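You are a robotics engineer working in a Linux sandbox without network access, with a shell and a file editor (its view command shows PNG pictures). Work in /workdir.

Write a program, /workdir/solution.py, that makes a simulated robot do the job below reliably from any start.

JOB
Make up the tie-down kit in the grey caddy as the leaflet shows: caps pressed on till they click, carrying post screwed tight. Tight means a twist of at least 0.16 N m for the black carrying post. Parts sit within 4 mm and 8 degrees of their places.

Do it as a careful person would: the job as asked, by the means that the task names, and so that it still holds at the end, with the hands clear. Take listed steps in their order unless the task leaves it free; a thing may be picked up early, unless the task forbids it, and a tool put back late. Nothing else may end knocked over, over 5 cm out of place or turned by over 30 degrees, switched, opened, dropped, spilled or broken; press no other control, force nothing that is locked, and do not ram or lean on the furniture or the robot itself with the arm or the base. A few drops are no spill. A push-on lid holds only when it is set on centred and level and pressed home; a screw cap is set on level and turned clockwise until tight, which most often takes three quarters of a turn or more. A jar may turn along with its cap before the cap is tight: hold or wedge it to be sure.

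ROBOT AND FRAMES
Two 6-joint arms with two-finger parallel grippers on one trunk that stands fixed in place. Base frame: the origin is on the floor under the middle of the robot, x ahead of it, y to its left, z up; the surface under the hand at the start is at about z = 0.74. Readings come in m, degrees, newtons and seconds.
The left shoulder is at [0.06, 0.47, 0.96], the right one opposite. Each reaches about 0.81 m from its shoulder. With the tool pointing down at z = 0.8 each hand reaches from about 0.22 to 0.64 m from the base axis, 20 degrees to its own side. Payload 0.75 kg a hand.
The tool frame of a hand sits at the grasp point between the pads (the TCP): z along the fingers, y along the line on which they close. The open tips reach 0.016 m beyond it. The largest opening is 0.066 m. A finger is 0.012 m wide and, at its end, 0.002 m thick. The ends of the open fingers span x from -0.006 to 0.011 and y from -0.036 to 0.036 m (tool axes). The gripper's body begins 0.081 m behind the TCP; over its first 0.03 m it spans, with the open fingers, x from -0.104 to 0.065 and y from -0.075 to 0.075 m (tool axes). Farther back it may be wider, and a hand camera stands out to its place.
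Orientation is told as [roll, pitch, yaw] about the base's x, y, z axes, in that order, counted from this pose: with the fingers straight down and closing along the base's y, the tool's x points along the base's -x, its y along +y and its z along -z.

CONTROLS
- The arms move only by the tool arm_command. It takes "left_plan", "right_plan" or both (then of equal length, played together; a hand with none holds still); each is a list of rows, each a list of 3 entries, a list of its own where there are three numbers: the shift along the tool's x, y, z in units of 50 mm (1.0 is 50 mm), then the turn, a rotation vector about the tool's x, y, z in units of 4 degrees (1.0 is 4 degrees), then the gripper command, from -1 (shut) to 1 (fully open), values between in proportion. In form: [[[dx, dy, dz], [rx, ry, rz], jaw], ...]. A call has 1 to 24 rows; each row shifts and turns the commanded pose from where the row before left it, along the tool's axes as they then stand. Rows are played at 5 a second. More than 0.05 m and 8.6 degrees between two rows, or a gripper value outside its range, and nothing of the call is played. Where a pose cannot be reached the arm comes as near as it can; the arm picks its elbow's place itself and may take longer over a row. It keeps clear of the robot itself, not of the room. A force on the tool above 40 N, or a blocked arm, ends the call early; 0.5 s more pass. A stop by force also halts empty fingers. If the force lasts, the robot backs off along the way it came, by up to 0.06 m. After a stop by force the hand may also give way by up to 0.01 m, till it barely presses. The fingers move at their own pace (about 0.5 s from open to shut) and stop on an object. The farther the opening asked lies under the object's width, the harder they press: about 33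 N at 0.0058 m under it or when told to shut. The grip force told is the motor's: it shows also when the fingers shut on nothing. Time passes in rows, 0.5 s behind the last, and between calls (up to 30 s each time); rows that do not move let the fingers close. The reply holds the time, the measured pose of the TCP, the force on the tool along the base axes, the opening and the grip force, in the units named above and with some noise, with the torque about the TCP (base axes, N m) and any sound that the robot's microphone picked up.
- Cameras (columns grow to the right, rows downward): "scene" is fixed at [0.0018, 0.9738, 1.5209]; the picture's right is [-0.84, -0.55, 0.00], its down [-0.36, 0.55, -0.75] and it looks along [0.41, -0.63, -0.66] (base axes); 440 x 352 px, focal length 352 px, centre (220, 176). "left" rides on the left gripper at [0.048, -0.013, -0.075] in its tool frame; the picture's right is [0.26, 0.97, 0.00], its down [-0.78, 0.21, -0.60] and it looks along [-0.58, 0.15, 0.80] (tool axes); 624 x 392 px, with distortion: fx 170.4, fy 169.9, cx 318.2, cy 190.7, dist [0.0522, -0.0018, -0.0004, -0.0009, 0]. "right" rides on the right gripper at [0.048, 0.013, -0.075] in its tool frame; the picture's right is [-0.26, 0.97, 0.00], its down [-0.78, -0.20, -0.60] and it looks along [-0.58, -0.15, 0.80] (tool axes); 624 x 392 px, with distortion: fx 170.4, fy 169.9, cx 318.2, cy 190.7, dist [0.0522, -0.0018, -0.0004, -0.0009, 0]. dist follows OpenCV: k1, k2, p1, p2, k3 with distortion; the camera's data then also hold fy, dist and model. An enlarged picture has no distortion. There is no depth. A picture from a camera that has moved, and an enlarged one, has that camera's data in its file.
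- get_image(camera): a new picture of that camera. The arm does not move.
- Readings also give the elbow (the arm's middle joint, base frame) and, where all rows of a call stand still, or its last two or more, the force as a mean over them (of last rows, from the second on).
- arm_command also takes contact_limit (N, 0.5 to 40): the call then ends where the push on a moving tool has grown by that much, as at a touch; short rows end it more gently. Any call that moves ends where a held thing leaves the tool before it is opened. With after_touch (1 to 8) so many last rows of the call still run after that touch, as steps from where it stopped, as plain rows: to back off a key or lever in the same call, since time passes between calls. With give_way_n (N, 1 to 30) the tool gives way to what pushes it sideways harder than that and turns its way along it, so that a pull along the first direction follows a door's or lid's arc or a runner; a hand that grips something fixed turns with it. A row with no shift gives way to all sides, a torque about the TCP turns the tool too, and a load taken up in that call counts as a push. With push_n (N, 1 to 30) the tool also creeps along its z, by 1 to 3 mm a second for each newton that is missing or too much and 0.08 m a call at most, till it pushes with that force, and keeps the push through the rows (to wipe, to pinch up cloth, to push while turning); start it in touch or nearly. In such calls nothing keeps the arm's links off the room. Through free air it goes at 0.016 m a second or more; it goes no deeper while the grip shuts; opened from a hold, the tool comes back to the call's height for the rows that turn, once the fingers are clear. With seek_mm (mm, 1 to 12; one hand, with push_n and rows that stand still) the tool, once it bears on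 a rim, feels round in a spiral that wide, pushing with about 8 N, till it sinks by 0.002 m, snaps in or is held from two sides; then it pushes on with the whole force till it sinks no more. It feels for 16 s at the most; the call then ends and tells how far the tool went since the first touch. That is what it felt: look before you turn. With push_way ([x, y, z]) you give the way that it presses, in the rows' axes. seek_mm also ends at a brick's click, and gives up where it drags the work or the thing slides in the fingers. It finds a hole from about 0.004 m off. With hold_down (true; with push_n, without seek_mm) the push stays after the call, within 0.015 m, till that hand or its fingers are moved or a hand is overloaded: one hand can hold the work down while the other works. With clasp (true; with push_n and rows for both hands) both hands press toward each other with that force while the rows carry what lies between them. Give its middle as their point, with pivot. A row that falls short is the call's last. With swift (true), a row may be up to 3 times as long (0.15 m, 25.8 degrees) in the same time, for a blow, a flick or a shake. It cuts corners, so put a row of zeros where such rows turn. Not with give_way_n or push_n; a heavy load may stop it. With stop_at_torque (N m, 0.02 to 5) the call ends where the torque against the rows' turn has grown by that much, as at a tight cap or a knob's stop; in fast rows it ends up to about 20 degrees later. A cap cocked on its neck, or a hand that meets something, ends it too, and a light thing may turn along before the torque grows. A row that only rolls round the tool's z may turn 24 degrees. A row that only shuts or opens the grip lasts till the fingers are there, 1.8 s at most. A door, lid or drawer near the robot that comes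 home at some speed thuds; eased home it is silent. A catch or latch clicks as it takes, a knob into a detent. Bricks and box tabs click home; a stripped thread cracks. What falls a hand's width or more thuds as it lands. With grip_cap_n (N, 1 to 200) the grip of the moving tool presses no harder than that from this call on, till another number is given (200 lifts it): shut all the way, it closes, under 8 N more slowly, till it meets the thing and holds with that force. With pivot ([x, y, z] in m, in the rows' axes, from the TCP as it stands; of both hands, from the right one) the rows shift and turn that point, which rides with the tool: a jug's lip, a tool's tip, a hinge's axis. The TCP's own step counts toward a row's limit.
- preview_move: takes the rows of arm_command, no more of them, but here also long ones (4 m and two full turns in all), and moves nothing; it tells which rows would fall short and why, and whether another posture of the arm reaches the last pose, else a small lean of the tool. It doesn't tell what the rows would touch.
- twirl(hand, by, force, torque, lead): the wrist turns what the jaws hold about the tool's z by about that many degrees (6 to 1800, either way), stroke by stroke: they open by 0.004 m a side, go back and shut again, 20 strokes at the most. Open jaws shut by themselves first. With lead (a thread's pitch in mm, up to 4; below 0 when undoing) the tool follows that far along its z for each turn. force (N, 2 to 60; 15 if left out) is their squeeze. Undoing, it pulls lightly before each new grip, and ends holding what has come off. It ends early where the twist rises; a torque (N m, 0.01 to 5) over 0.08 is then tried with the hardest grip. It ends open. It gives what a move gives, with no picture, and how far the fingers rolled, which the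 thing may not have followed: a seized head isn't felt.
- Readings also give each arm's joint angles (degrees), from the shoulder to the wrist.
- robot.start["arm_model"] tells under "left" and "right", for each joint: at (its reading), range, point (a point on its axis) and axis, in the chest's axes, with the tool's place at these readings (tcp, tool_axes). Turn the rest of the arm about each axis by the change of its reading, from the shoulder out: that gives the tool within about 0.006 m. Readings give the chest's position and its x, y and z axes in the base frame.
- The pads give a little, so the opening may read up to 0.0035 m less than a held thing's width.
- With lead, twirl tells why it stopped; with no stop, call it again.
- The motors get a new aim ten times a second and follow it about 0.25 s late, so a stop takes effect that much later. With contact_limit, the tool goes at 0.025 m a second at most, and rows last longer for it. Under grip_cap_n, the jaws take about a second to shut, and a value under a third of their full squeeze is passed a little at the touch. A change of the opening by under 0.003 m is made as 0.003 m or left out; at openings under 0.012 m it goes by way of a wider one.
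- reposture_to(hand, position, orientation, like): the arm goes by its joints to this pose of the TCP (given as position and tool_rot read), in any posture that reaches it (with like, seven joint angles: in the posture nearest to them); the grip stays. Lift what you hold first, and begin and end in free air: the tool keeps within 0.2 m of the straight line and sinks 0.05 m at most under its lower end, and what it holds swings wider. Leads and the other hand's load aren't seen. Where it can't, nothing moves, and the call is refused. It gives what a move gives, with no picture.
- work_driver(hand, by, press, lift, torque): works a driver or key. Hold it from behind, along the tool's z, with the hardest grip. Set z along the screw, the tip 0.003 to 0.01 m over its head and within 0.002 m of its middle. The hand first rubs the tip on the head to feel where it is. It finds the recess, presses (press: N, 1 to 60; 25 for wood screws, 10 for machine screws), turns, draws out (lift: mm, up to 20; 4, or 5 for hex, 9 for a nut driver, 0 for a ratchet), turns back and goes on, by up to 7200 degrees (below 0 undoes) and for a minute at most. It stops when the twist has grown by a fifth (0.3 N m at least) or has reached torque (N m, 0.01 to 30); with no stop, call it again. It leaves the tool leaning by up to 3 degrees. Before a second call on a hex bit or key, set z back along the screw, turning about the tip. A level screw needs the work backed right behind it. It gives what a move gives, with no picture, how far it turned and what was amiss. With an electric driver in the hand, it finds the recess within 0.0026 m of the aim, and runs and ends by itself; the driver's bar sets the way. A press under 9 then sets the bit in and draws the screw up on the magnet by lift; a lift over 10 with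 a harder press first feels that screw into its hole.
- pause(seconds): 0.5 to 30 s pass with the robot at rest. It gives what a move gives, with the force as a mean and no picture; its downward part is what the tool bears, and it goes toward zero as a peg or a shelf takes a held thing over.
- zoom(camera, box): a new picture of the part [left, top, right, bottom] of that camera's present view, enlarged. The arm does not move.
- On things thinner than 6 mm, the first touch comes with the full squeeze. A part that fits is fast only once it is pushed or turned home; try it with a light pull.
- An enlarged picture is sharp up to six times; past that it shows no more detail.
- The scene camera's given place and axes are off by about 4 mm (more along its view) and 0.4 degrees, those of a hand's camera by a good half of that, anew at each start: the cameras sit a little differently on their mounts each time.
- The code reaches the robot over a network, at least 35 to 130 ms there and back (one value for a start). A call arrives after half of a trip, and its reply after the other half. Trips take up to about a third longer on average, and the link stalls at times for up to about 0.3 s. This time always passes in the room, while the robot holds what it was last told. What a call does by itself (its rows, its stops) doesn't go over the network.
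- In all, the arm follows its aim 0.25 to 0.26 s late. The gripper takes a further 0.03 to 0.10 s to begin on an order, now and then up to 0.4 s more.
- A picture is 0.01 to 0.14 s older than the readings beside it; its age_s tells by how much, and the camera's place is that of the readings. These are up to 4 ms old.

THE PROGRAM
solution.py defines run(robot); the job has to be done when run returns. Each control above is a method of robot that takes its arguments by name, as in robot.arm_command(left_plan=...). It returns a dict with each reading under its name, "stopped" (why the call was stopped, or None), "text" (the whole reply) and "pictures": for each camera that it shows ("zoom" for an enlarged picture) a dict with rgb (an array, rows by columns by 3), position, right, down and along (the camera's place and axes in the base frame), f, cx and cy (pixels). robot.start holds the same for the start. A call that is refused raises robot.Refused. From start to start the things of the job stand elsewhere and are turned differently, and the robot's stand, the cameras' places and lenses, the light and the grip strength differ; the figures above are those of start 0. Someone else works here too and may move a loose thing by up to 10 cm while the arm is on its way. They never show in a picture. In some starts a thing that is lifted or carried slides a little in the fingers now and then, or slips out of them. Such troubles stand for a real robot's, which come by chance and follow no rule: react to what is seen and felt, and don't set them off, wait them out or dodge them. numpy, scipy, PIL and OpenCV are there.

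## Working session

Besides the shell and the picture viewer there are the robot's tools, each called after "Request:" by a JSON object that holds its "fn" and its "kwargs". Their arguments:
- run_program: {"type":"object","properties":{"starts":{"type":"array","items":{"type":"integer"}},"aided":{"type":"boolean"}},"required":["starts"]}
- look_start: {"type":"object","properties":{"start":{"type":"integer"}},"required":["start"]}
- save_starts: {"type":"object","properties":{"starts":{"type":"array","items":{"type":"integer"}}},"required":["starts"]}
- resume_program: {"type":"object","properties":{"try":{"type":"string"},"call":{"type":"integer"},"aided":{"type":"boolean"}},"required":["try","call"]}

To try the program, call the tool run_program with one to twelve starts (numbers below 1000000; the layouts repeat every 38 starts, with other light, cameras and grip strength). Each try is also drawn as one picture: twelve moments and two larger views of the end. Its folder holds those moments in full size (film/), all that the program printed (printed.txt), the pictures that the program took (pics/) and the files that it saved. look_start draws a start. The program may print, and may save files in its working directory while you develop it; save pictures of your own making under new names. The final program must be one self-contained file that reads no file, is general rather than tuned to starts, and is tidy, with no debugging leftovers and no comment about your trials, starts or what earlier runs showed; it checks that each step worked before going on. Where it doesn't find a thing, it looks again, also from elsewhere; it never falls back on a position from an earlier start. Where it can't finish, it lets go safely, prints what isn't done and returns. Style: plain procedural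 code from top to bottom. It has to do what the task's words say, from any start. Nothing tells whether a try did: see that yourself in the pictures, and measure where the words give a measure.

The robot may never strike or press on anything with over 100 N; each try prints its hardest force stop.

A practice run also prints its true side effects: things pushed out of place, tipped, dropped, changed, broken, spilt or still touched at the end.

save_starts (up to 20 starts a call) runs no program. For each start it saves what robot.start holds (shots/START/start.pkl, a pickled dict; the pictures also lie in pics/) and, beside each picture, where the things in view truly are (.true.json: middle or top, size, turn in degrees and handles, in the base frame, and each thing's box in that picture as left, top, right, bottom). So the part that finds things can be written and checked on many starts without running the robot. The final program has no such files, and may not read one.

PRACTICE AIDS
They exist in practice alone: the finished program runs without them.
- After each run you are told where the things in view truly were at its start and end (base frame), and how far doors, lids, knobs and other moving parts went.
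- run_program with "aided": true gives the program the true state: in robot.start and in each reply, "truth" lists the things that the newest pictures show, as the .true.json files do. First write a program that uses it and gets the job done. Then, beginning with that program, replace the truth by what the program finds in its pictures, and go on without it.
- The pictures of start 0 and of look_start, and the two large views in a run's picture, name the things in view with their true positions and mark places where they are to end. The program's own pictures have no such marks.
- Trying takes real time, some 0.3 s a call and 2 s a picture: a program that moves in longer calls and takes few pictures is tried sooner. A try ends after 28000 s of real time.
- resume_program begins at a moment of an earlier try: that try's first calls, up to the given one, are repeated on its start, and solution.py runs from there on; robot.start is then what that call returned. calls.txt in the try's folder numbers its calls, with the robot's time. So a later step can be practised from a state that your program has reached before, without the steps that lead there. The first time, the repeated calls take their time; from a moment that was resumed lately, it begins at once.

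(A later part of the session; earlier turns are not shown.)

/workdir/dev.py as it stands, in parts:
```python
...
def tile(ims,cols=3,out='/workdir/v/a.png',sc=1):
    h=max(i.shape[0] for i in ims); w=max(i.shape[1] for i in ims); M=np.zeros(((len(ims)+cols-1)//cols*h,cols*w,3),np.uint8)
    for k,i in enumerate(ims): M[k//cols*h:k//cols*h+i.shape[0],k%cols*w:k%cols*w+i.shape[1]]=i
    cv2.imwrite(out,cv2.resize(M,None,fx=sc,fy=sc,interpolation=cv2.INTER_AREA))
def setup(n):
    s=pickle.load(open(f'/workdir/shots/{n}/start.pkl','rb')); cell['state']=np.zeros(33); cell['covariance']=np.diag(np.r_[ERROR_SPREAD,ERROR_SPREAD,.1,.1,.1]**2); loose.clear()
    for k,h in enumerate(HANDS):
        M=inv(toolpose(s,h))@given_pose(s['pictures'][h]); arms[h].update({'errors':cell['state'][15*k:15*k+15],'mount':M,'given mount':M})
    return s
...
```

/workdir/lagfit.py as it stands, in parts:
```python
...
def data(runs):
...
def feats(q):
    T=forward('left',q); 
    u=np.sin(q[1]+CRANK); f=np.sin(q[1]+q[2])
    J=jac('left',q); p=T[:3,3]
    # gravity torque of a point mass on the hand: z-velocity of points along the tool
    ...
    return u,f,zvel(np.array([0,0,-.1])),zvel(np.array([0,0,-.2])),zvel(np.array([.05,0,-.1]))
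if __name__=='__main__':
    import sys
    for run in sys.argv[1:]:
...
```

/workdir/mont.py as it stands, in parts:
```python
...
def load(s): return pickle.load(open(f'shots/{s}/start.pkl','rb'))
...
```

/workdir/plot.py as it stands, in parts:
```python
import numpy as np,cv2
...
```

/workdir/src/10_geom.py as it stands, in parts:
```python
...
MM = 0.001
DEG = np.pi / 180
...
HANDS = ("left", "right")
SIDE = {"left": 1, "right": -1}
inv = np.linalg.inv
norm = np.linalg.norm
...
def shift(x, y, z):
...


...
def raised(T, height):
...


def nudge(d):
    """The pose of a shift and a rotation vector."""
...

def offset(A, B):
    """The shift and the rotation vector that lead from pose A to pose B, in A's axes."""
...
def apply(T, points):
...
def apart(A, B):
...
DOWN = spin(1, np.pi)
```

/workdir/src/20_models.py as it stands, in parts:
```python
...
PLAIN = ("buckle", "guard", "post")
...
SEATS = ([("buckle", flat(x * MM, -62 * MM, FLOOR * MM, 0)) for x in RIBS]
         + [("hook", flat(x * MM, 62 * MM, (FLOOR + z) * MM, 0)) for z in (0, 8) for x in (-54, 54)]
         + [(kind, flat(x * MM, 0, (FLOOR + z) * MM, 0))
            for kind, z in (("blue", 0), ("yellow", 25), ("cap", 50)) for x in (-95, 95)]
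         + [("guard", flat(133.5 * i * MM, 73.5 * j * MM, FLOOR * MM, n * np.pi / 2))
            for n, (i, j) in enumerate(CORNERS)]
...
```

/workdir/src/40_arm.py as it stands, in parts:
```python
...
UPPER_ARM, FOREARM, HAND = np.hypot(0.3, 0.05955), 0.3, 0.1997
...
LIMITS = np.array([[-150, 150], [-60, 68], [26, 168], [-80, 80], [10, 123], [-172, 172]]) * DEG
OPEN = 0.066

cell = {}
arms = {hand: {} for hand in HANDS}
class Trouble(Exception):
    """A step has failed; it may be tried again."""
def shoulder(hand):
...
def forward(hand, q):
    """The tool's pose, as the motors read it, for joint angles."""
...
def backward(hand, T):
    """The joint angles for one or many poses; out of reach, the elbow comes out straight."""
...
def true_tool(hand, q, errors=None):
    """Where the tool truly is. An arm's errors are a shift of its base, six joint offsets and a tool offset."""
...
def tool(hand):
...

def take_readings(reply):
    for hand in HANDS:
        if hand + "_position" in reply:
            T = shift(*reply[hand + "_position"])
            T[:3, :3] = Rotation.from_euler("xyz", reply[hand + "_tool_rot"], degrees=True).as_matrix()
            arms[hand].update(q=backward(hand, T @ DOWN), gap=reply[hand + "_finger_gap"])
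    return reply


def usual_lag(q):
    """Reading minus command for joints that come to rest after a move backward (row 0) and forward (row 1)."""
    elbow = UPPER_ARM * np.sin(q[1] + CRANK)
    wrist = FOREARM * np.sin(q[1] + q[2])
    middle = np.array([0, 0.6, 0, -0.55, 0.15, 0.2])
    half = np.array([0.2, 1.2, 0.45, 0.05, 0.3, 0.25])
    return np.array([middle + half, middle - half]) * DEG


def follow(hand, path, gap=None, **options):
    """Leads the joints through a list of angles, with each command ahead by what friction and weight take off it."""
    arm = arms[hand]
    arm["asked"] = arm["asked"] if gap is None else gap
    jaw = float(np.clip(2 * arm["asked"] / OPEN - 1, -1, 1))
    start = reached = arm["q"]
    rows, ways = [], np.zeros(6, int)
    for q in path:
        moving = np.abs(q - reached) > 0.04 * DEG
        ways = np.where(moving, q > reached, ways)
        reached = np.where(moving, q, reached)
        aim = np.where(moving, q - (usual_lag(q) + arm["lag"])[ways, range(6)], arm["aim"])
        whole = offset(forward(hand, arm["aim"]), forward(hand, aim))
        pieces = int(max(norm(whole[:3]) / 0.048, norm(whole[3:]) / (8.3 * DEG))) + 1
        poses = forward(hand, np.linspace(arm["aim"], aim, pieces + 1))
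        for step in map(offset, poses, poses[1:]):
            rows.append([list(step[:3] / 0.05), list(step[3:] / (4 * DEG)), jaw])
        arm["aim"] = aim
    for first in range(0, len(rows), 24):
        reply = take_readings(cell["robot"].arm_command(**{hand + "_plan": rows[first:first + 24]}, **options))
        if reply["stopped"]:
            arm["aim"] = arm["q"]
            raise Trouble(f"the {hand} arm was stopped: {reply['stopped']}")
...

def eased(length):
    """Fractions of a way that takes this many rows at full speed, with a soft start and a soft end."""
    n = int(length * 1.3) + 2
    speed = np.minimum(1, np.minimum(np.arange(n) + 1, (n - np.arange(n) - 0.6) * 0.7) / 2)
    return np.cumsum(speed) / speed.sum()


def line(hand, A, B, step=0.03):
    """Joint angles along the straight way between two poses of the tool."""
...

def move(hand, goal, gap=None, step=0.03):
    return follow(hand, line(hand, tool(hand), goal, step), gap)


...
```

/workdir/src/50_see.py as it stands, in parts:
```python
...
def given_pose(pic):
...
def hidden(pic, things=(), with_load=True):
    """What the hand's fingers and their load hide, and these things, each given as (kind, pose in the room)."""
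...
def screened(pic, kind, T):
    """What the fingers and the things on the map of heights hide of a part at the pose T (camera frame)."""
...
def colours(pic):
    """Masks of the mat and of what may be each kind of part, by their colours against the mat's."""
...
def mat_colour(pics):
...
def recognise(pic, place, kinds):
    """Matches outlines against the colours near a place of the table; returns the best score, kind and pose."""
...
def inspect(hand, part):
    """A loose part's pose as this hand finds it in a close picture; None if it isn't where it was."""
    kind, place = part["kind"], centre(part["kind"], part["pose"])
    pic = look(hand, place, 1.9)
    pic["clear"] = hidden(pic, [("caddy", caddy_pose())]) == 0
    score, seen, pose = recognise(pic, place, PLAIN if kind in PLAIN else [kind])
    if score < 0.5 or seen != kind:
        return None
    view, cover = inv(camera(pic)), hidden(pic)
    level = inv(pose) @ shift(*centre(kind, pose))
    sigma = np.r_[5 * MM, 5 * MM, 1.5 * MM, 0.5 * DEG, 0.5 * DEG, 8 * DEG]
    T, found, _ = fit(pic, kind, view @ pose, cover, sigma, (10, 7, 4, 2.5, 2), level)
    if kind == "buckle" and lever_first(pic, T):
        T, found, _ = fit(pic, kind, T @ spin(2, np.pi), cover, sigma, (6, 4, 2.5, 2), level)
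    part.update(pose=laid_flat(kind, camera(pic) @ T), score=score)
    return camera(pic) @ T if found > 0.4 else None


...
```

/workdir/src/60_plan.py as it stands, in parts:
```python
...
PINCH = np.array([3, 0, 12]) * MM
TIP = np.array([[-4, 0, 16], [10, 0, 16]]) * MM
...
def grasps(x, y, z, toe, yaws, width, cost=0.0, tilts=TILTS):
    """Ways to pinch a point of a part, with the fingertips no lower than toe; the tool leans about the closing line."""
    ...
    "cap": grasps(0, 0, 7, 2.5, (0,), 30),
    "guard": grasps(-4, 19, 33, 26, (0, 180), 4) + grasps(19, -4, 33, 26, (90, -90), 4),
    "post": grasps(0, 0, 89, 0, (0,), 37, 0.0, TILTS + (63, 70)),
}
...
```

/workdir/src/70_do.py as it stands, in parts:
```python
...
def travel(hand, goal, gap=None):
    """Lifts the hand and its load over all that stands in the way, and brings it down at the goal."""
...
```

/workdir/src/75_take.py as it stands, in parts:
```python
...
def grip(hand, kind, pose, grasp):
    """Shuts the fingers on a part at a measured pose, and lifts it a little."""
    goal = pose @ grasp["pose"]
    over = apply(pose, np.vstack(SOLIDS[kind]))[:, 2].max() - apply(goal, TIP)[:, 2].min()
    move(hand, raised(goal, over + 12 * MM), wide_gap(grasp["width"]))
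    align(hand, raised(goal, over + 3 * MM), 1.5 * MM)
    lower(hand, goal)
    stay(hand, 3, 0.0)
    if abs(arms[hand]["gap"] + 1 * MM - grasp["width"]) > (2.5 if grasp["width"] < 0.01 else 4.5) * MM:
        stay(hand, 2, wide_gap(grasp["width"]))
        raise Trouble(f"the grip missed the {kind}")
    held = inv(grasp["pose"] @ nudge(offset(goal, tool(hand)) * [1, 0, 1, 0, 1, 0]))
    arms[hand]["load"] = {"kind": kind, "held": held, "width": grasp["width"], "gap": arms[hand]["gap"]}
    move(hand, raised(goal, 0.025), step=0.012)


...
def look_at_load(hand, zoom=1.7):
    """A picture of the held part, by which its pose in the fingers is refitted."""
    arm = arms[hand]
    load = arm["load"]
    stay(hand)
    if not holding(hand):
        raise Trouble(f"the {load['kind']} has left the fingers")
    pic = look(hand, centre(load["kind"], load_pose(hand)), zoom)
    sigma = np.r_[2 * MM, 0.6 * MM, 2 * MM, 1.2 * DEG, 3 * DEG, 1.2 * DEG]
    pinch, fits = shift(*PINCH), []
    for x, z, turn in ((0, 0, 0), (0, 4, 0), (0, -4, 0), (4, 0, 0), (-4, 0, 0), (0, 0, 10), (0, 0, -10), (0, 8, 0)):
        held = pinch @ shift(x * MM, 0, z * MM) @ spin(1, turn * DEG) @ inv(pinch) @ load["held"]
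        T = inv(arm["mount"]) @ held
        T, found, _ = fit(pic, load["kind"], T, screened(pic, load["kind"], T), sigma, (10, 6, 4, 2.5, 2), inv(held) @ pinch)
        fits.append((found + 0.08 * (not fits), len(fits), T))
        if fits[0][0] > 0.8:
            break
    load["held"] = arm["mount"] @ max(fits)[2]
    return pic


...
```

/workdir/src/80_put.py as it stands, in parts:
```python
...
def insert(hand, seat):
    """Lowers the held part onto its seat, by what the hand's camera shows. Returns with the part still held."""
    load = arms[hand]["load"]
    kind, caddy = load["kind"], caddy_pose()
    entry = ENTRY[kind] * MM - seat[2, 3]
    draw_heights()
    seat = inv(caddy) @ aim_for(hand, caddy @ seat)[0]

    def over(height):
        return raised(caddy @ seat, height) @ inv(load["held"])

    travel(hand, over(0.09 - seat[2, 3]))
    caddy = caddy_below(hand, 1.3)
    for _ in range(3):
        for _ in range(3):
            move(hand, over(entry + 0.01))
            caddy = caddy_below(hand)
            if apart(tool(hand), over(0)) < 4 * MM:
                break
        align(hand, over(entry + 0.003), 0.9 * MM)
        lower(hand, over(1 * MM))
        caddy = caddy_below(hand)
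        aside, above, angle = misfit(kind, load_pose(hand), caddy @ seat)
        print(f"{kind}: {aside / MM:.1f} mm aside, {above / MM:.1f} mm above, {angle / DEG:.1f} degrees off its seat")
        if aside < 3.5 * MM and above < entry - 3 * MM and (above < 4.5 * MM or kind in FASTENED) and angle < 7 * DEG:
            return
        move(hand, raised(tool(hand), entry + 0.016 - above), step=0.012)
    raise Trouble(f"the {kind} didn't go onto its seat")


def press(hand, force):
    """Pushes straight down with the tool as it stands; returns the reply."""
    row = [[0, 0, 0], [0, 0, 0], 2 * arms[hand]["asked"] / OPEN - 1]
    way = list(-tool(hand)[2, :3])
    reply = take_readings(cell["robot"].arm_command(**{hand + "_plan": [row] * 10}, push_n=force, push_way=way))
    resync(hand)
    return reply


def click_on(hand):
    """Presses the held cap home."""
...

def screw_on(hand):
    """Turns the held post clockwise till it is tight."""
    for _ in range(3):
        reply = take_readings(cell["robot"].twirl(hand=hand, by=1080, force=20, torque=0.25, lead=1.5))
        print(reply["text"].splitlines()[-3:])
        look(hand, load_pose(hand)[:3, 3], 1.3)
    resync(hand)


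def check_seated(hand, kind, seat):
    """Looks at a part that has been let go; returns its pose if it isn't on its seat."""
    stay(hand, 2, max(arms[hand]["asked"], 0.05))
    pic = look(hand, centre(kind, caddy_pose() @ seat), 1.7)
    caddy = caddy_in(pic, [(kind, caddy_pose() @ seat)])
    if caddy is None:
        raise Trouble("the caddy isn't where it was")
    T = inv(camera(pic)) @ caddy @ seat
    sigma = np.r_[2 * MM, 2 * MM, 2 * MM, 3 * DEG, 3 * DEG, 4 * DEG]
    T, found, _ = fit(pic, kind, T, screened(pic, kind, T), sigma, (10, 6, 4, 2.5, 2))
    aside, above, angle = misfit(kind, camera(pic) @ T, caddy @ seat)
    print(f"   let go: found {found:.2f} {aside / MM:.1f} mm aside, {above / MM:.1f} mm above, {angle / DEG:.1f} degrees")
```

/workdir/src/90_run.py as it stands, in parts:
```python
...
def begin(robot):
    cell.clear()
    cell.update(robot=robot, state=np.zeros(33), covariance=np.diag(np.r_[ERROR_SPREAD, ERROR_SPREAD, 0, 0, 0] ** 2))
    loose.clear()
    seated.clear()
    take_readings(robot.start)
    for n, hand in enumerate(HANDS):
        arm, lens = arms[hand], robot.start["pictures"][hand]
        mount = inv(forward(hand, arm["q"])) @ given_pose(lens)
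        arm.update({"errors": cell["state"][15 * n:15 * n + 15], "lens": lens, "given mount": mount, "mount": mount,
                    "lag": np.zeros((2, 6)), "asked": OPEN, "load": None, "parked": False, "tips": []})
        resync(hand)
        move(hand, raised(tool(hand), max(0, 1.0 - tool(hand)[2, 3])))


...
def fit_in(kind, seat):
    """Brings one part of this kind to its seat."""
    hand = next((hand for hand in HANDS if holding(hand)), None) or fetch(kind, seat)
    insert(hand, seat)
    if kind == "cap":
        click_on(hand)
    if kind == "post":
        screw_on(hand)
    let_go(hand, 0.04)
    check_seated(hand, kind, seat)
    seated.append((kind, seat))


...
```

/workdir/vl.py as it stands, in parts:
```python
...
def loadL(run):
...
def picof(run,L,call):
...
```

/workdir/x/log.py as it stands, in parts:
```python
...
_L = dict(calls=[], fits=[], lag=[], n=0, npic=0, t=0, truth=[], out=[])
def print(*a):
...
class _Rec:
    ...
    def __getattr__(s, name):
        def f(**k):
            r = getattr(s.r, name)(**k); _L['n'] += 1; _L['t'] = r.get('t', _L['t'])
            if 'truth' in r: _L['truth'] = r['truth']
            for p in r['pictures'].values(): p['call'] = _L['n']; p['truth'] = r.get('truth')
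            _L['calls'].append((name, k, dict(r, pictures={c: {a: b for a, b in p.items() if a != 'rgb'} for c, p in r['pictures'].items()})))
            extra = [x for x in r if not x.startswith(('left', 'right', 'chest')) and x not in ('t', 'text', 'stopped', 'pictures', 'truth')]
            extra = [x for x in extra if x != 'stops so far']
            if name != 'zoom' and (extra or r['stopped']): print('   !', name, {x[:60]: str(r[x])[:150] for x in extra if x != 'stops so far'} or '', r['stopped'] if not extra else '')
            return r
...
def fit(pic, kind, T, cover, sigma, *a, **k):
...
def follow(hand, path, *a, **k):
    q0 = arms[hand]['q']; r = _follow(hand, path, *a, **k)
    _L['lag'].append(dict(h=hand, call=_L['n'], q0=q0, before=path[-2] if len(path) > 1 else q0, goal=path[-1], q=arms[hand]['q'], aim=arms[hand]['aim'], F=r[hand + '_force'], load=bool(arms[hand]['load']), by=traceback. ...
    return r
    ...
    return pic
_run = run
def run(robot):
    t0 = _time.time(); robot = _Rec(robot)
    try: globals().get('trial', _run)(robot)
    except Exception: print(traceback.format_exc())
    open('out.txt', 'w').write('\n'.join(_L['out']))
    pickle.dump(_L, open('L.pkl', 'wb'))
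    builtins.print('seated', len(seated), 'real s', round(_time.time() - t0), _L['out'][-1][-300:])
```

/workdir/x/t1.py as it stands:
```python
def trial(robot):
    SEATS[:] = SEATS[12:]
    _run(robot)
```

View /workdir/v/a.png

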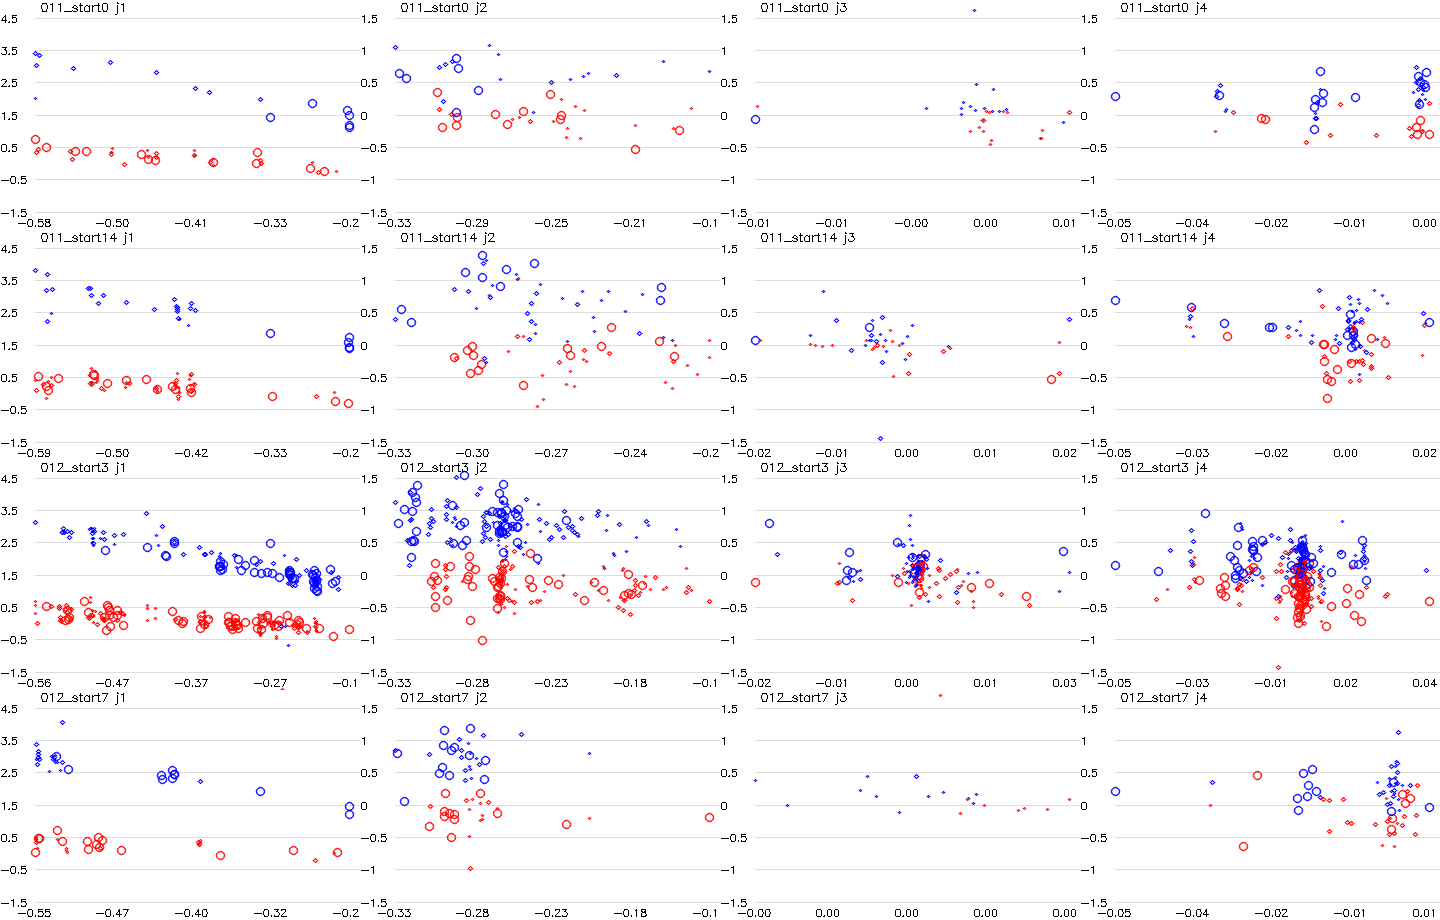

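```bash
cd /workdir && cat > /tmp/l3.py <<'E'
exec(open('/workdir/lagfit.py').read().split("if __name__=='__main__':\n    import sys")[0]); exec(open('/workdir/plot.py').read())
runs=['011_start0','011_start14','012_start3','012_start7','012_start0','012_start14']; ims=[]
DD={run:data([run]) for run in runs}
for j in range(6):
    rows=[]
    for run in runs:
      for h in HANDS:
        for d in DD[run]:
            dq=(d['goal']-d['q0'])[j]/DEG; last=(d['goal']-d['before'])[j]
            if d['h']!=h or abs(dq)<.15 or last==0 or abs(d['F'][2])>6: continue
            T=forward(h,d['q']); w=T[:3,3]-HAND*T[:3,2]-shoulder(h); f=feats(d['q'])
            rows.append((runs.index(run)*2+HANDS.index(h),d['call'],last>0,(d['q']-d['aim'])[j]/DEG,-f[2][j],abs(dq),abs(last)/DEG))
    R=np.array(rows); res=np.zeros(len(R))
    for s in (0,1):
        m=R[:,2]==s; A=np.c_[np.ones(m.sum()),R[m,4]]; w=np.ones(m.sum())
        for _ in range(8): c=np.linalg.solve((A.T*w)@A+1e-6*np.eye(2),(A.T*w)@R[m,3]); r=R[m,3]-A@c; w=1/(1+(r/.4)**2)
        res[m]=r; print('j%d'%j,'dir',s,c,'sd %.2f'%(1.48*np.median(np.abs(r))),'by arm',np.array([np.median(r[R[m,0]==k]) for k in np.unique(R[m,0])]),'by size',np.array([np.median(r[(R[m,5]>=a)&(R[m,5]<b)]) for a,b in((0,.5),(.5,1.5),(1.5,5),(5,400))]))
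    res=np.clip(res,-1,1)
    for k in np.unique(R[:,0]): res[R[:,0]==k]-=np.mean(res[R[:,0]==k])
    out=[]
    for lag in (1,2,4):
        near=(R[lag:,0]==R[:-lag,0]); same=R[lag:,2]==R[:-lag,2]
        out+=[np.corrcoef(res[lag:][near&x],res[:-lag][near&x])[0,1] for x in (same,~same)]
    sm=(R[1:,0]==R[:-1,0])&(R[1:,5]<1.5); same=R[1:,2]==R[:-1,2]
    print('    autocorr same/other at 1,2,4',np.array(out),'small moves',np.array([np.corrcoef(res[1:][sm&x],res[:-1][sm&x])[0,1] for x in (same,~same)]))
E
python3 /tmp/l3.py 2>&1 | grep -v -i warn | cut -c1-220
```

```text
j0 dir 0 [ 0.15 -0.  ] sd 0.14 by arm [-0.01  0.13 -0.07  0.09 -0.   -0.06 -0.04  0.   -0.07  0.14 -0.02  0.08] by size [-0.06 -0.02 -0.03  0.04]
j0 dir 1 [-0.17  0.  ] sd 0.18 by arm [-0.08 -0.02 -0.02 -0.    0.09 -0.21  0.06 -0.22 -0.06 -0.04  0.15 -0.05] by size [ 0.09  0.04 -0.04 -0.07]
    autocorr same/other at 1,2,4 [ 0.07 -0.13  0.17  0.14  0.17 -0.12] small moves [-0.   -0.18]
j1 dir 0 [0.29 4.89] sd 0.25 by arm [-0.   -0.34  0.12  0.08 -0.02  0.18 -0.03 -0.54 -0.07 -0.23  0.2  -0.13] by size [-0.34 -0.07  0.07 -0.  ]
j1 dir 1 [-0.47  1.55] sd 0.20 by arm [-0.01 -0.02 -0.01 -0.07 -0.01  0.53  0.07  0.04 -0.16 -0.17  0.06 -0.26] by size [ 0.02  0.03 -0.05  0.01]
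    autocorr same/other at 1,2,4 [0.48 0.24 0.43 0.2  0.31 0.14] small moves [0.65 0.19]
j2 dir 0 [0.34 1.49] sd 0.30 by arm [-0.06  0.01 -0.07 -0.16  0.03  0.07 -0.02  0.11 -0.06 -0.08  0.14  0.17] by size [-0.11 -0.03  0.05  0.03]
j2 dir 1 [-0.33  0.82] sd 0.24 by arm [ 0.06  0.   -0.08 -0.03 -0.02  0.24 -0.01 -0.09  0.13 -0.05  0.07 -0.12] by size [ 0.06 -0.02 -0.07  0.01]
    autocorr same/other at 1,2,4 [ 0.09  0.11  0.09 -0.01  0.09  0.01] small moves [0.17 0.18]
j3 dir 0 [0.09 3.24] sd 0.16 by arm [ 0.01  0.05 -0.04 -0.12  0.    0.05  0.05 -0.04  0.03 -0.02 -0.04 -0.1 ] by size [-0.02 -0.01  0.04  0.05]
j3 dir 1 [-0.05  6.22] sd 0.15 by arm [-0.06 -0.09 -0.01 -0.06  0.01  0.04  0.08 -0.02  0.02 -0.01  0.11  0.05] by size [ 0.01  0.04 -0.11 -0.03]
    autocorr same/other at 1,2,4 [ 0.11  0.06  0.03 -0.1   0.11 -0.1 ] small moves [0.09 0.06]
j4 dir 0 [0.25 0.51] sd 0.25 by arm [ 0.06  0.02  0.02  0.1  -0.   -0.14  0.01 -0.13  0.01  0.03 -0.14  0.01] by size [-0.01 -0.    0.02  0.02]
j4 dir 1 [-0.21  3.01] sd 0.28 by arm [-0.01 -0.37  0.12  0.01 -0.01 -0.27 -0.02  0.06  0.1   0.27  0.05 -0.11] by size [ 0.15 -0.09  0.01 -0.06]
    autocorr same/other at 1,2,4 [0.47 0.23 0.38 0.18 0.2  0.13] small moves [0.5  0.02]
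j5 dir 0 [0.21 0.  ] sd 0.27 by arm [-0.04  0.04 -0.01 -0.09  0.05 -0.5  -0.02 -0.07 -0.27 -0.16  0.77 -0.17] by size [-0.06 -0.09  0.04  0.09]
j5 dir 1 [-0.2  0. ] sd 0.24 by arm [-0.06 -0.03  0.03  0.03 -0.   -0.02  0.09  0.16 -0.09  0.05 -0.1   0.28] by size [ 0.08  0.03 -0.03 -0.09]
    autocorr same/other at 1,2,4 [ 0.11 -0.23  0.16 -0.08  0.2   0.02] small moves [ 0.06 -0.19]
```

```bash
cd /workdir && cat > /tmp/g1.py <<'E'
exec(open('/workdir/vl.py').read().split("if __name__")[0])
run='012_start3'; L=loadL(run); setup(3)
f0=[f for f in L['fits'] if f['call']==490][0]; arms['left']['mount']=f0['mount']
arms['left']['mat']=mat_colour([picof(run,L,c) for c in (29,33,37,41,45,49)]); print(arms['left']['mat'])
ims=[]
for c,pl in ((493,(568.5,615.7)),(511,(568.3,615.5)),(795,(259,459))):
    p=picof(run,L,c); p.update(hand='left',gap=.066,load=None,q=backward('left',given_pose(p)@inv(arms['left']['given mount'])))
    camera=lambda pic:true_tool('left',pic['q'])@inv(true_tool('left',f0['q']))@f0['C'] if 0 else true_tool('left',pic['q'])@(inv(true_tool('left',f0['q']))@f0['C'])
    p['clear']=hidden(p)==0
    print(c,[(k,round(float(recognise(p,np.r_[pl,762.5]*MM,[k])[0]),2)) for k in PLAIN])
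    m=colours(p); ims+=[p['rgb'][...,::-1],np.dstack([m['guard'],m['mat'],m['buckle']]).astype(np.uint8)*255]
tile(ims,2,sc=.7)
E
rm -f v/a.png; python3 /tmp/g1.py
```

```text
[ 93.06 110.93  85.88]
493 [('buckle', 0.28), ('guard', 0.5), ('post', 0.41)]
511 [('buckle', 0.27), ('guard', 0.46), ('post', 0.4)]
795 [('buckle', 0.41), ('guard', 0.4), ('post', 0.31)]
```

View /workdir/v/a.png

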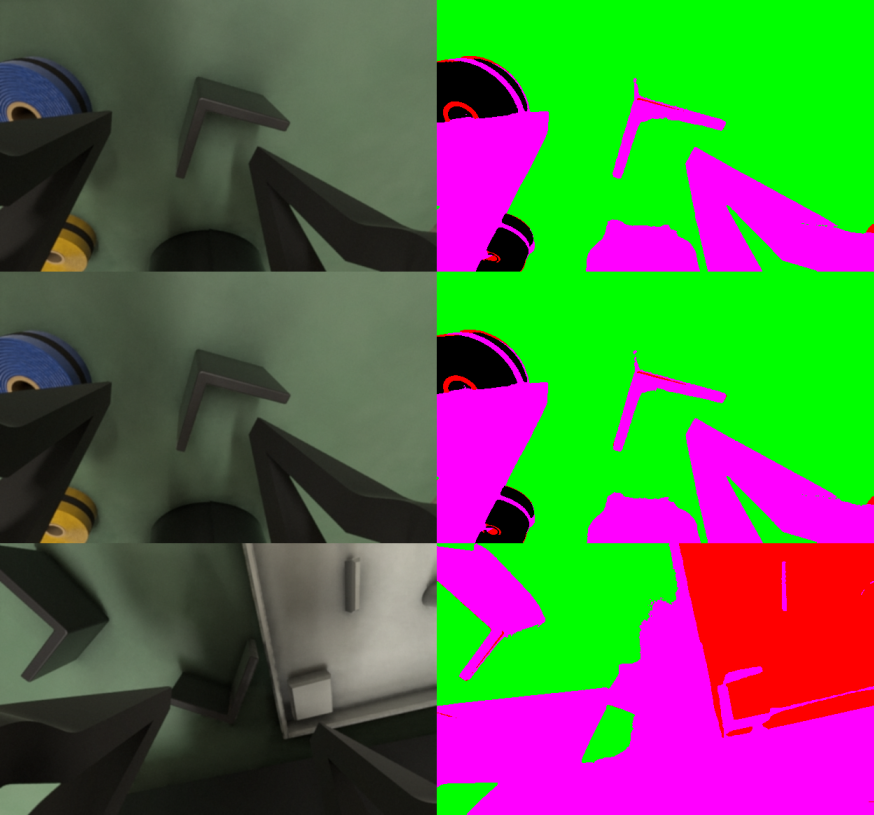

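```bash
cd /workdir && python3 - <<'E'
p='src/40_arm.py'; s=open(p).read()
a=s.index('def take_readings'); b=s.index('def eased')
s=s[:a]+'''def take_readings(reply):
    cell["heard"] += reply.get("heard", "")
    for hand in HANDS:
        if hand + "_position" in reply:
            T = shift(*reply[hand + "_position"])
            T[:3, :3] = Rotation.from_euler("xyz", reply[hand + "_tool_rot"], degrees=True).as_matrix()
            arms[hand].update(q=backward(hand, T @ DOWN), gap=reply[hand + "_finger_gap"])
    return reply


def resync(hand):
    """Commands the pose that the arm has, so that the command is known again."""
    q = arms[hand]["q"]
    T = forward(hand, q)
    like = np.insert(q * [-SIDE[hand], 1, 1, -SIDE[hand], 1, -SIDE[hand]], 2, 0) / DEG
    angles = Rotation.from_matrix((T @ DOWN)[:3, :3]).as_euler("xyz", degrees=True)
    take_readings(cell["robot"].reposture_to(hand=hand, position=list(T[:3, 3]), orientation=list(angles), like=list(like)))
    arms[hand]["aim"] = q


def lag(hand, q):
    """Reading minus command for joints that come to rest after a move backward (row 0) and forward (row 1)."""
    reach = norm(apply(forward(hand, q), np.array([0, 0, -0.1]))[:2] - shoulder(hand)[:2])
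    usual = [[0.15, 0.3 + 4.9 * reach, 0.75, 0.1, 0.25, 0.2], [-0.15, 1.55 * reach - 0.45, -0.1, -0.05, -0.2, -0.2]]
    return np.array(usual) * DEG + arms[hand]["lag"]


def follow(hand, path, gap=None, **options):
    """Leads the joints through a list of angles, with each command ahead by what friction and weight take off it.

    Returns whether the end was reached; only a touch under contact_limit may end it sooner without Trouble.
    """
    arm = arms[hand]
    arm["asked"] = arm["asked"] if gap is None else gap
    jaw = float(np.clip(2 * arm["asked"] / OPEN - 1, -1, 1))
    start = reached = arm["q"]
    rows, ways = [], np.zeros(6, int)
    for q in path:
        moving = np.abs(q - reached) > 0.06 * DEG
        ways = np.where(moving, q > reached, ways)
        reached = np.where(moving, q, reached)
        aim = np.where(reached != start, q - lag(hand, q)[ways, range(6)], arm["aim"])
        whole = offset(forward(hand, arm["aim"]), forward(hand, aim))
        pieces = int(max(norm(whole[:3]) / 0.048, norm(whole[3:]) / (8.3 * DEG))) + 1
        poses = forward(hand, np.linspace(arm["aim"], aim, pieces + 1))
        for step in map(offset, poses, poses[1:]):
            rows.append([list(step[:3] / 0.05), list(step[3:] / (4 * DEG)), jaw])
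        arm["aim"] = aim
    for first in range(0, len(rows), 24):
        stopped = take_readings(cell["robot"].arm_command(**{hand + "_plan": rows[first:first + 24]}, **options))["stopped"]
        if stopped:
            resync(hand)
            if "contact_limit" in options and "left the tool" not in stopped:
                return False
            raise Trouble(f"the {hand} arm was {stopped}")
    surprise = arm["q"] - arm["aim"] - lag(hand, arm["q"])[ways, range(6)]
    if not options:
        arm["lag"][ways, range(6)] += LAG_GAIN * np.clip(surprise, -0.5 * DEG, 0.5 * DEG) * (reached != start)
    return True


'''+s[b:s.index('def move(')]+'''def move(hand, goal, gap=None, step=0.03, **options):
    return follow(hand, line(hand, tool(hand), goal, step), gap, **options)


def align(hand, goal, within):
    """Moves to a pose a little lower, and puts the tool right again while the readings show it too far aside."""
    move(hand, goal, step=0.008)
    for _ in range(2):
        if apart(tool(hand), goal) > within:
            move(hand, raised(goal, min(0, tool(hand)[2, 3] - goal[2, 3]) - 0.5 * MM))


def lower(hand, goal):
    """Goes straight down to a pose, or till something bears the tool."""
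    for _ in range(8):
        before = tool(hand)[2, 3] - goal[2, 3]
        move(hand, raised(goal, max(0, before - 0.02)), step=0.005, contact_limit=12)
        after = tool(hand)[2, 3] - goal[2, 3]
        if after < 1.5 * MM or after > before - 2 * MM:
            break


def stay(hand, rows=1, gap=None):
    """Lets the arm come to rest, or the fingers move."""
    follow(hand, [arms[hand]["q"]] * rows, gap)
'''
s=s.replace("OPEN = 0.066\n","LAG_GAIN = np.array([0.1, 0.3, 0.1, 0.1, 0.25, 0.1])\nOPEN = 0.066\n")
open(p,'w').write(s)

p='src/50_see.py'; s=open(p).read()
s=s.replace('''    score, seen, pose = recognise(pic, place, PLAIN if kind in PLAIN else [kind])
    if score < 0.5 or seen != kind:
        return None
''','''    score, _, pose = recognise(pic, place, [kind])
    if score < 0.35 or kind in PLAIN and score < recognise(pic, place, PLAIN)[0] - 0.08:
        return None
''')
open(p,'w').write(s)

p='src/60_plan.py'; s=open(p).read()
s=s.replace('''    "guard": grasps(-4, 19, 33, 26, (0, 180), 4) + grasps(19, -4, 33, 26, (90, -90), 4),
''','''    "guard": (grasps(-4, 19, 33, 26, (180,), 4) + grasps(19, -4, 33, 26, (-90,), 4)
              + grasps(-4, 19, 33, 26, (0,), 4, 1.2) + grasps(19, -4, 33, 26, (90,), 4, 1.2)),
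''')
open(p,'w').write(s)

p='src/75_take.py'; s=open(p).read()
s=s.replace('''{"kind": kind, "held": held, "width"''','''{"kind": kind, "held": held, "taken": held, "width"''')
a=s.index("    sigma = np.r_[2 * MM, 0.6"); b=s.index("    load[\"held\"] = arm[\"mount\"] @ max")
s=s[:a]+'''    sigma = np.r_[1.5 * MM, 0.5 * MM, 1.5 * MM, 0.8 * DEG, 2 * DEG, 0.8 * DEG]
    pinch, fits = shift(*PINCH), []
    slid = offset(pinch, load["held"] @ inv(load["taken"]) @ pinch) * [1, 0, 1, 0, 1, 0]
    for x, z, turn in ((0, 0, 0), (0, 4, 0), (0, -4, 0), (4, 0, 0), (-4, 0, 0), (0, 0, 10), (0, 0, -10), (0, 8, 0)):
        held = pinch @ nudge(slid + [x * MM, 0, z * MM, 0, turn * DEG, 0]) @ inv(pinch) @ load["taken"]
        T = inv(arm["mount"]) @ held
        T, found, _ = fit(pic, load["kind"], T, screened(pic, load["kind"], T), sigma, (10, 6, 4, 2.5, 2), inv(held) @ pinch)
        fits.append((found + 0.15 * (not fits), len(fits), T))
        if fits[0][0] > 0.85:
            break
'''+s[b:]
open(p,'w').write(s)

p='src/80_put.py'; s=open(p).read()
s=s.replace('''        lower(hand, over(1 * MM))
''','''        lower(hand, over(1 * MM))
        if "snap" in cell["heard"]:
            return
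''').replace('''    travel(hand, over(0.09 - seat[2, 3]))
''','''    cell["heard"] = ""
    travel(hand, over(0.09 - seat[2, 3]))
''')
a=s.index("def press("); b=s.index("def screw_on")
s=s[:a]+'''def click_on(hand, cap):
    """Presses a cap that sits loose on its spindle home, with the shut fingertips."""
    tips = apply(tool(hand), TIP)
    toe = tips[tips[:, 2] < tips[:, 2].min() + 1.5 * MM].mean(0)
    touch = shift(*apply(cap, np.array([0, 0, 0.016])) - toe) @ tool(hand)
    move(hand, raised(touch, 0.016), 0.0)
    stay(hand, 2)
    align(hand, raised(touch, 0.007), 1.5 * MM)
    lower(hand, touch)
    for force in (20, 30):
        if "snap" not in cell["heard"]:
            rows = [[[0, 0, 0], [0, 0, 0], -1]] * 10
            take_readings(cell["robot"].arm_command(**{hand + "_plan": rows}, push_n=force, push_way=list(-tool(hand)[2, :3])))
            resync(hand)
    move(hand, raised(touch, 0.025), step=0.012)
    if "snap" not in cell["heard"]:
        raise Trouble("the cap didn't click")


'''+s[b:]
s=s.replace("    print(f\"   let go:","    return camera(pic) @ T, print(f\"   let go:")
open(p,'w').write(s)

p='src/90_run.py'; s=open(p).read()
s=s.replace("cell.update(robot=robot, state","cell.update(robot=robot, heard=\"\", state")
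s=s.replace('''    if kind == "cap":
        click_on(hand)
''','').replace('''    check_seated(hand, kind, seat)
''','''    pose = check_seated(hand, kind, seat)[0]
    if kind == "cap":
        click_on(hand, pose)
        check_seated(hand, kind, seat)
''')
open(p,'w').write(s)

p='x/log.py'; s=open(p).read()
s=s.replace("F=r[hand + '_force']","F=_L['last'][hand + '_force'], opt=k")
s=s.replace("            if 'truth' in r:","            if name != 'zoom': _L['last'] = r\n            if 'truth' in r:")
s=s.replace("_run = run\n","""import copy
_look = look
def look(hand, point=None, zoom=1.0):
    pic = _look(hand, point, zoom); a = arms[hand]
    _L.setdefault('pics', {})[_L['n']] = copy.deepcopy(dict(hand=hand, q=pic['q'], gap=pic['gap'], load=pic['load'], mount=a['mount'], mat=a.get('mat'), state=cell['state'], cov=cell['covariance'].astype(np.float32), point=point, zoom=zoom,
        seated=seated, loose=loose, by=[f.name for f in traceback.extract_stack(limit=4)[:3]], part=_L.get('part')))
    return pic
_inspect = inspect
def inspect(hand, part):
    _L['part'] = copy.deepcopy(part); r = _inspect(hand, part); _L['part'] = None; return r
_run = run
""")
s=s.replace("    open('out.txt'","    _L.update(bare=cell.get('bare'), table=cell.get('table'))\n    open('out.txt'")
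s=s.replace("_L['out'][-1][-300:])","_L['out'][-1][-100:].replace('\\n', ' '))")
open(p,'w').write(s)
open('x/t1.py','w').write('''def trial(robot):
    SEATS[:] = [SEATS[i] for i in (12, 13, 14, 16, 18)]
    _run(robot)
''')
E
python3 build.py x/log.py x/t1.py
```

```text
1533 lines
```

Request:
{"fn": "run_program", "kwargs": {"starts": [0,7,21], "aided": true}}

```text
start 0: the program ran to its end; ended at 470 s after 297 calls; force stops 0; side effects: none; picture: runs/013_start0/film.png
truly, at the start (base frame, m): grey strap caddy middle [0.454, 0.263, 0.775], turned -91.0 degrees; black corner guard middle [0.393, 0.643, 0.762], turned -57.0 degrees; blue strap coil middle [0.605, 0.59, 0.752], turned 178.0 degrees; red strap hook middle [0.497, 0.027, 0.744], turned -86.0 degrees; cam buckle middle [0.307, 0.323, 0.747], turned -15.0 degrees; black corner guard middle [0.482, 0.697, 0.762], turned 155.0 degrees; blue strap coil middle [0.509, 0.486, 0.752], turned -109.0 degrees; red strap hook middle [0.449, -0.122, 0.744], turned 124.0 degrees; cam buckle middle [0.397, -0.282, 0.747], turned -144.0 degrees; black corner guard middle [0.306, 0.683, 0.762], turned -162.0 degrees; yellow strap coil middle [0.633, 0.686, 0.752], turned -20.0 degrees; red strap hook middle [0.27, -0.09, 0.744], turned -87.0 degrees; cam buckle middle [0.597, -0.222, 0.747], turned -102.0 degrees; black corner guard middle [0.475, 0.611, 0.762], turned -82.0 degrees; yellow strap coil middle [0.388, 0.565, 0.752], turned 2.0 degrees; red strap hook middle [0.572, -0.12, 0.744], turned 48.0 degrees
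truly, at the end (base frame, m): grey strap caddy middle [0.454, 0.263, 0.775], turned -91.0 degrees; black corner guard middle [0.527, 0.128, 0.77], turned 89.0 degrees; blue strap coil middle [0.605, 0.59, 0.752], turned 178.0 degrees; red strap hook middle [0.497, 0.027, 0.744], turned -86.0 degrees; cam buckle middle [0.307, 0.323, 0.747], turned -15.0 degrees; black corner guard middle [0.482, 0.697, 0.762], turned 155.0 degrees; blue strap coil middle [0.509, 0.486, 0.752], turned -109.0 degrees; red strap hook middle [0.449, -0.122, 0.744], turned 124.0 degrees; cam buckle middle [0.397, -0.282, 0.747], turned -144.0 degrees; black corner guard middle [0.381, 0.399, 0.77], turned -90.0 degrees; yellow strap coil middle [0.633, 0.686, 0.752], turned -20.0 degrees; red strap hook middle [0.27, -0.09, 0.744], turned -87.0 degrees; cam buckle middle [0.597, -0.222, 0.747], turned -102.0 degrees; black corner guard middle [0.475, 0.611, 0.762], turned -82.0 degrees; yellow strap coil middle [0.388, 0.565, 0.752], turned 2.0 degrees; red strap hook middle [0.572, -0.12, 0.744], turned 48.0 degrees
seated 4 real s 507 #287 447s no way to take the post to its place

start 7: the program ran to its end; ended at 342 s after 240 calls; force stops 0; side effects: none; picture: runs/013_start7/film.png
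truly, at the start (base frame, m): grey strap caddy middle [0.496, 0.286, 0.775], turned 89.0 degrees; black corner guard middle [0.355, 0.786, 0.762], turned -82.0 degrees; blue strap coil middle [0.324, 0.624, 0.752], turned -155.0 degrees; red strap hook middle [0.462, 0.045, 0.744], turned -95.0 degrees; cam buckle middle [0.412, -0.069, 0.747], turned -23.0 degrees; black corner guard middle [0.714, 0.546, 0.762], turned -94.0 degrees; blue strap coil middle [0.583, 0.504, 0.752], turned -99.0 degrees; red strap hook middle [0.371, -0.221, 0.744], turned 53.0 degrees; cam buckle middle [0.265, 0.016, 0.747], turned 78.0 degrees; black corner guard middle [0.422, 0.624, 0.762], turned 108.0 degrees; yellow strap coil middle [0.619, 0.749, 0.752], turned -180.0 degrees; red strap hook middle [0.554, 0.003, 0.744], turned -86.0 degrees; cam buckle middle [0.253, -0.077, 0.747], turned -3.0 degrees; black corner guard middle [0.279, 0.244, 0.762], turned -138.0 degrees; yellow strap coil middle [0.517, 0.595, 0.752], turned -102.0 degrees; red strap hook middle [0.522, -0.152, 0.744], turned 106.0 degrees
truly, at the end (base frame, m): grey strap caddy middle [0.496, 0.286, 0.775], turned 89.0 degrees; black corner guard middle [0.355, 0.786, 0.762], turned -82.0 degrees; blue strap coil middle [0.324, 0.624, 0.752], turned -155.0 degrees; red strap hook middle [0.462, 0.045, 0.744], turned -95.0 degrees; cam buckle middle [0.412, -0.069, 0.747], turned -23.0 degrees; black corner guard middle [0.714, 0.546, 0.762], turned -94.0 degrees; blue strap coil middle [0.583, 0.504, 0.752], turned -99.0 degrees; red strap hook middle [0.371, -0.221, 0.744], turned 53.0 degrees; cam buckle middle [0.265, 0.016, 0.747], turned 78.0 degrees; black corner guard middle [0.425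, 0.421, 0.77], turned -93.0 degrees; yellow strap coil middle [0.619, 0.749, 0.752], turned -180.0 degrees; red strap hook middle [0.554, 0.003, 0.744], turned -86.0 degrees; cam buckle middle [0.253, -0.077, 0.747], turned -3.0 degrees; black corner guard middle [0.567, 0.15, 0.77], turned 88.0 degrees; yellow strap coil middle [0.517, 0.595, 0.752], turned -102.0 degrees; red strap hook middle [0.522, -0.152, 0.744], turned 106.0 degrees
seated 4 real s 353 #230 320s no way to take the post to its place

start 21: the program ran to its end; ended at 851 s after 562 calls; force stops 0; side effects: none; picture: runs/013_start21/film.png
truly, at the start (base frame, m): grey strap caddy middle [0.546, 0.093, 0.775], turned -80.0 degrees; black corner guard middle [0.342, 0.333, 0.762], turned 95.0 degrees; blue strap coil middle [0.492, 0.345, 0.752], turned -164.0 degrees; red strap hook middle [0.508, -0.432, 0.744], turned 160.0 degrees; cam buckle middle [0.452, -0.212, 0.747], turned 74.0 degrees; black corner guard middle [0.48, 0.646, 0.762], turned -20.0 degrees; blue strap coil middle [0.569, 0.349, 0.752], turned -85.0 degrees; red strap hook middle [0.536, -0.297, 0.744], turned -98.0 degrees; cam buckle middle [0.623, -0.227, 0.747], turned 179.0 degrees; black corner guard middle [0.553, 0.51, 0.762], turned 109.0 degrees; yellow strap coil middle [0.677, 0.396, 0.752], turned -133.0 degrees; red strap hook middle [0.587, -0.144, 0.744], turned -21.0 degrees; cam buckle middle [0.346, -0.262, 0.747], turned -111.0 degrees; black corner guard middle [0.377, 0.512, 0.762], turned 178.0 degrees; yellow strap coil middle [0.478, 0.431, 0.752], turned -86.0 degrees; red strap hook middle [0.641, -0.327, 0.744], turned -61.0 degrees
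truly, at the end (base frame, m): grey strap caddy middle [0.545, 0.093, 0.775], turned -80.0 degrees; black corner guard middle [0.342, 0.333, 0.762], turned 95.0 degrees; blue strap coil middle [0.492, 0.345, 0.752], turned -164.0 degrees; red strap hook middle [0.508, -0.432, 0.744], turned 160.0 degrees; cam buckle middle [0.452, -0.212, 0.747], turned 74.0 degrees; black corner guard middle [0.48, 0.646, 0.762], turned -20.0 degrees; blue strap coil middle [0.569, 0.349, 0.752], turned -85.0 degrees; red strap hook middle [0.536, -0.297, 0.744], turned -98.0 degrees; cam buckle middle [0.623, -0.227, 0.747], turned 179.0 degrees; black corner guard middle [0.553, 0.51, 0.762], turned 109.0 degrees; yellow strap coil middle [0.677, 0.396, 0.752], turned -133.0 degrees; red strap hook middle [0.587, -0.144, 0.744], turned -21.0 degrees; cam buckle middle [0.346, -0.262, 0.747], turned -111.0 degrees; black corner guard middle [0.64, -0.028, 0.77], turned 100.0 degrees; yellow strap coil middle [0.478, 0.431, 0.752], turned -86.0 degrees; red strap hook middle [0.641, -0.327, 0.744], turned -61.0 degrees
seated 2 real s 841 #552 834s no way to take the post to its place
```

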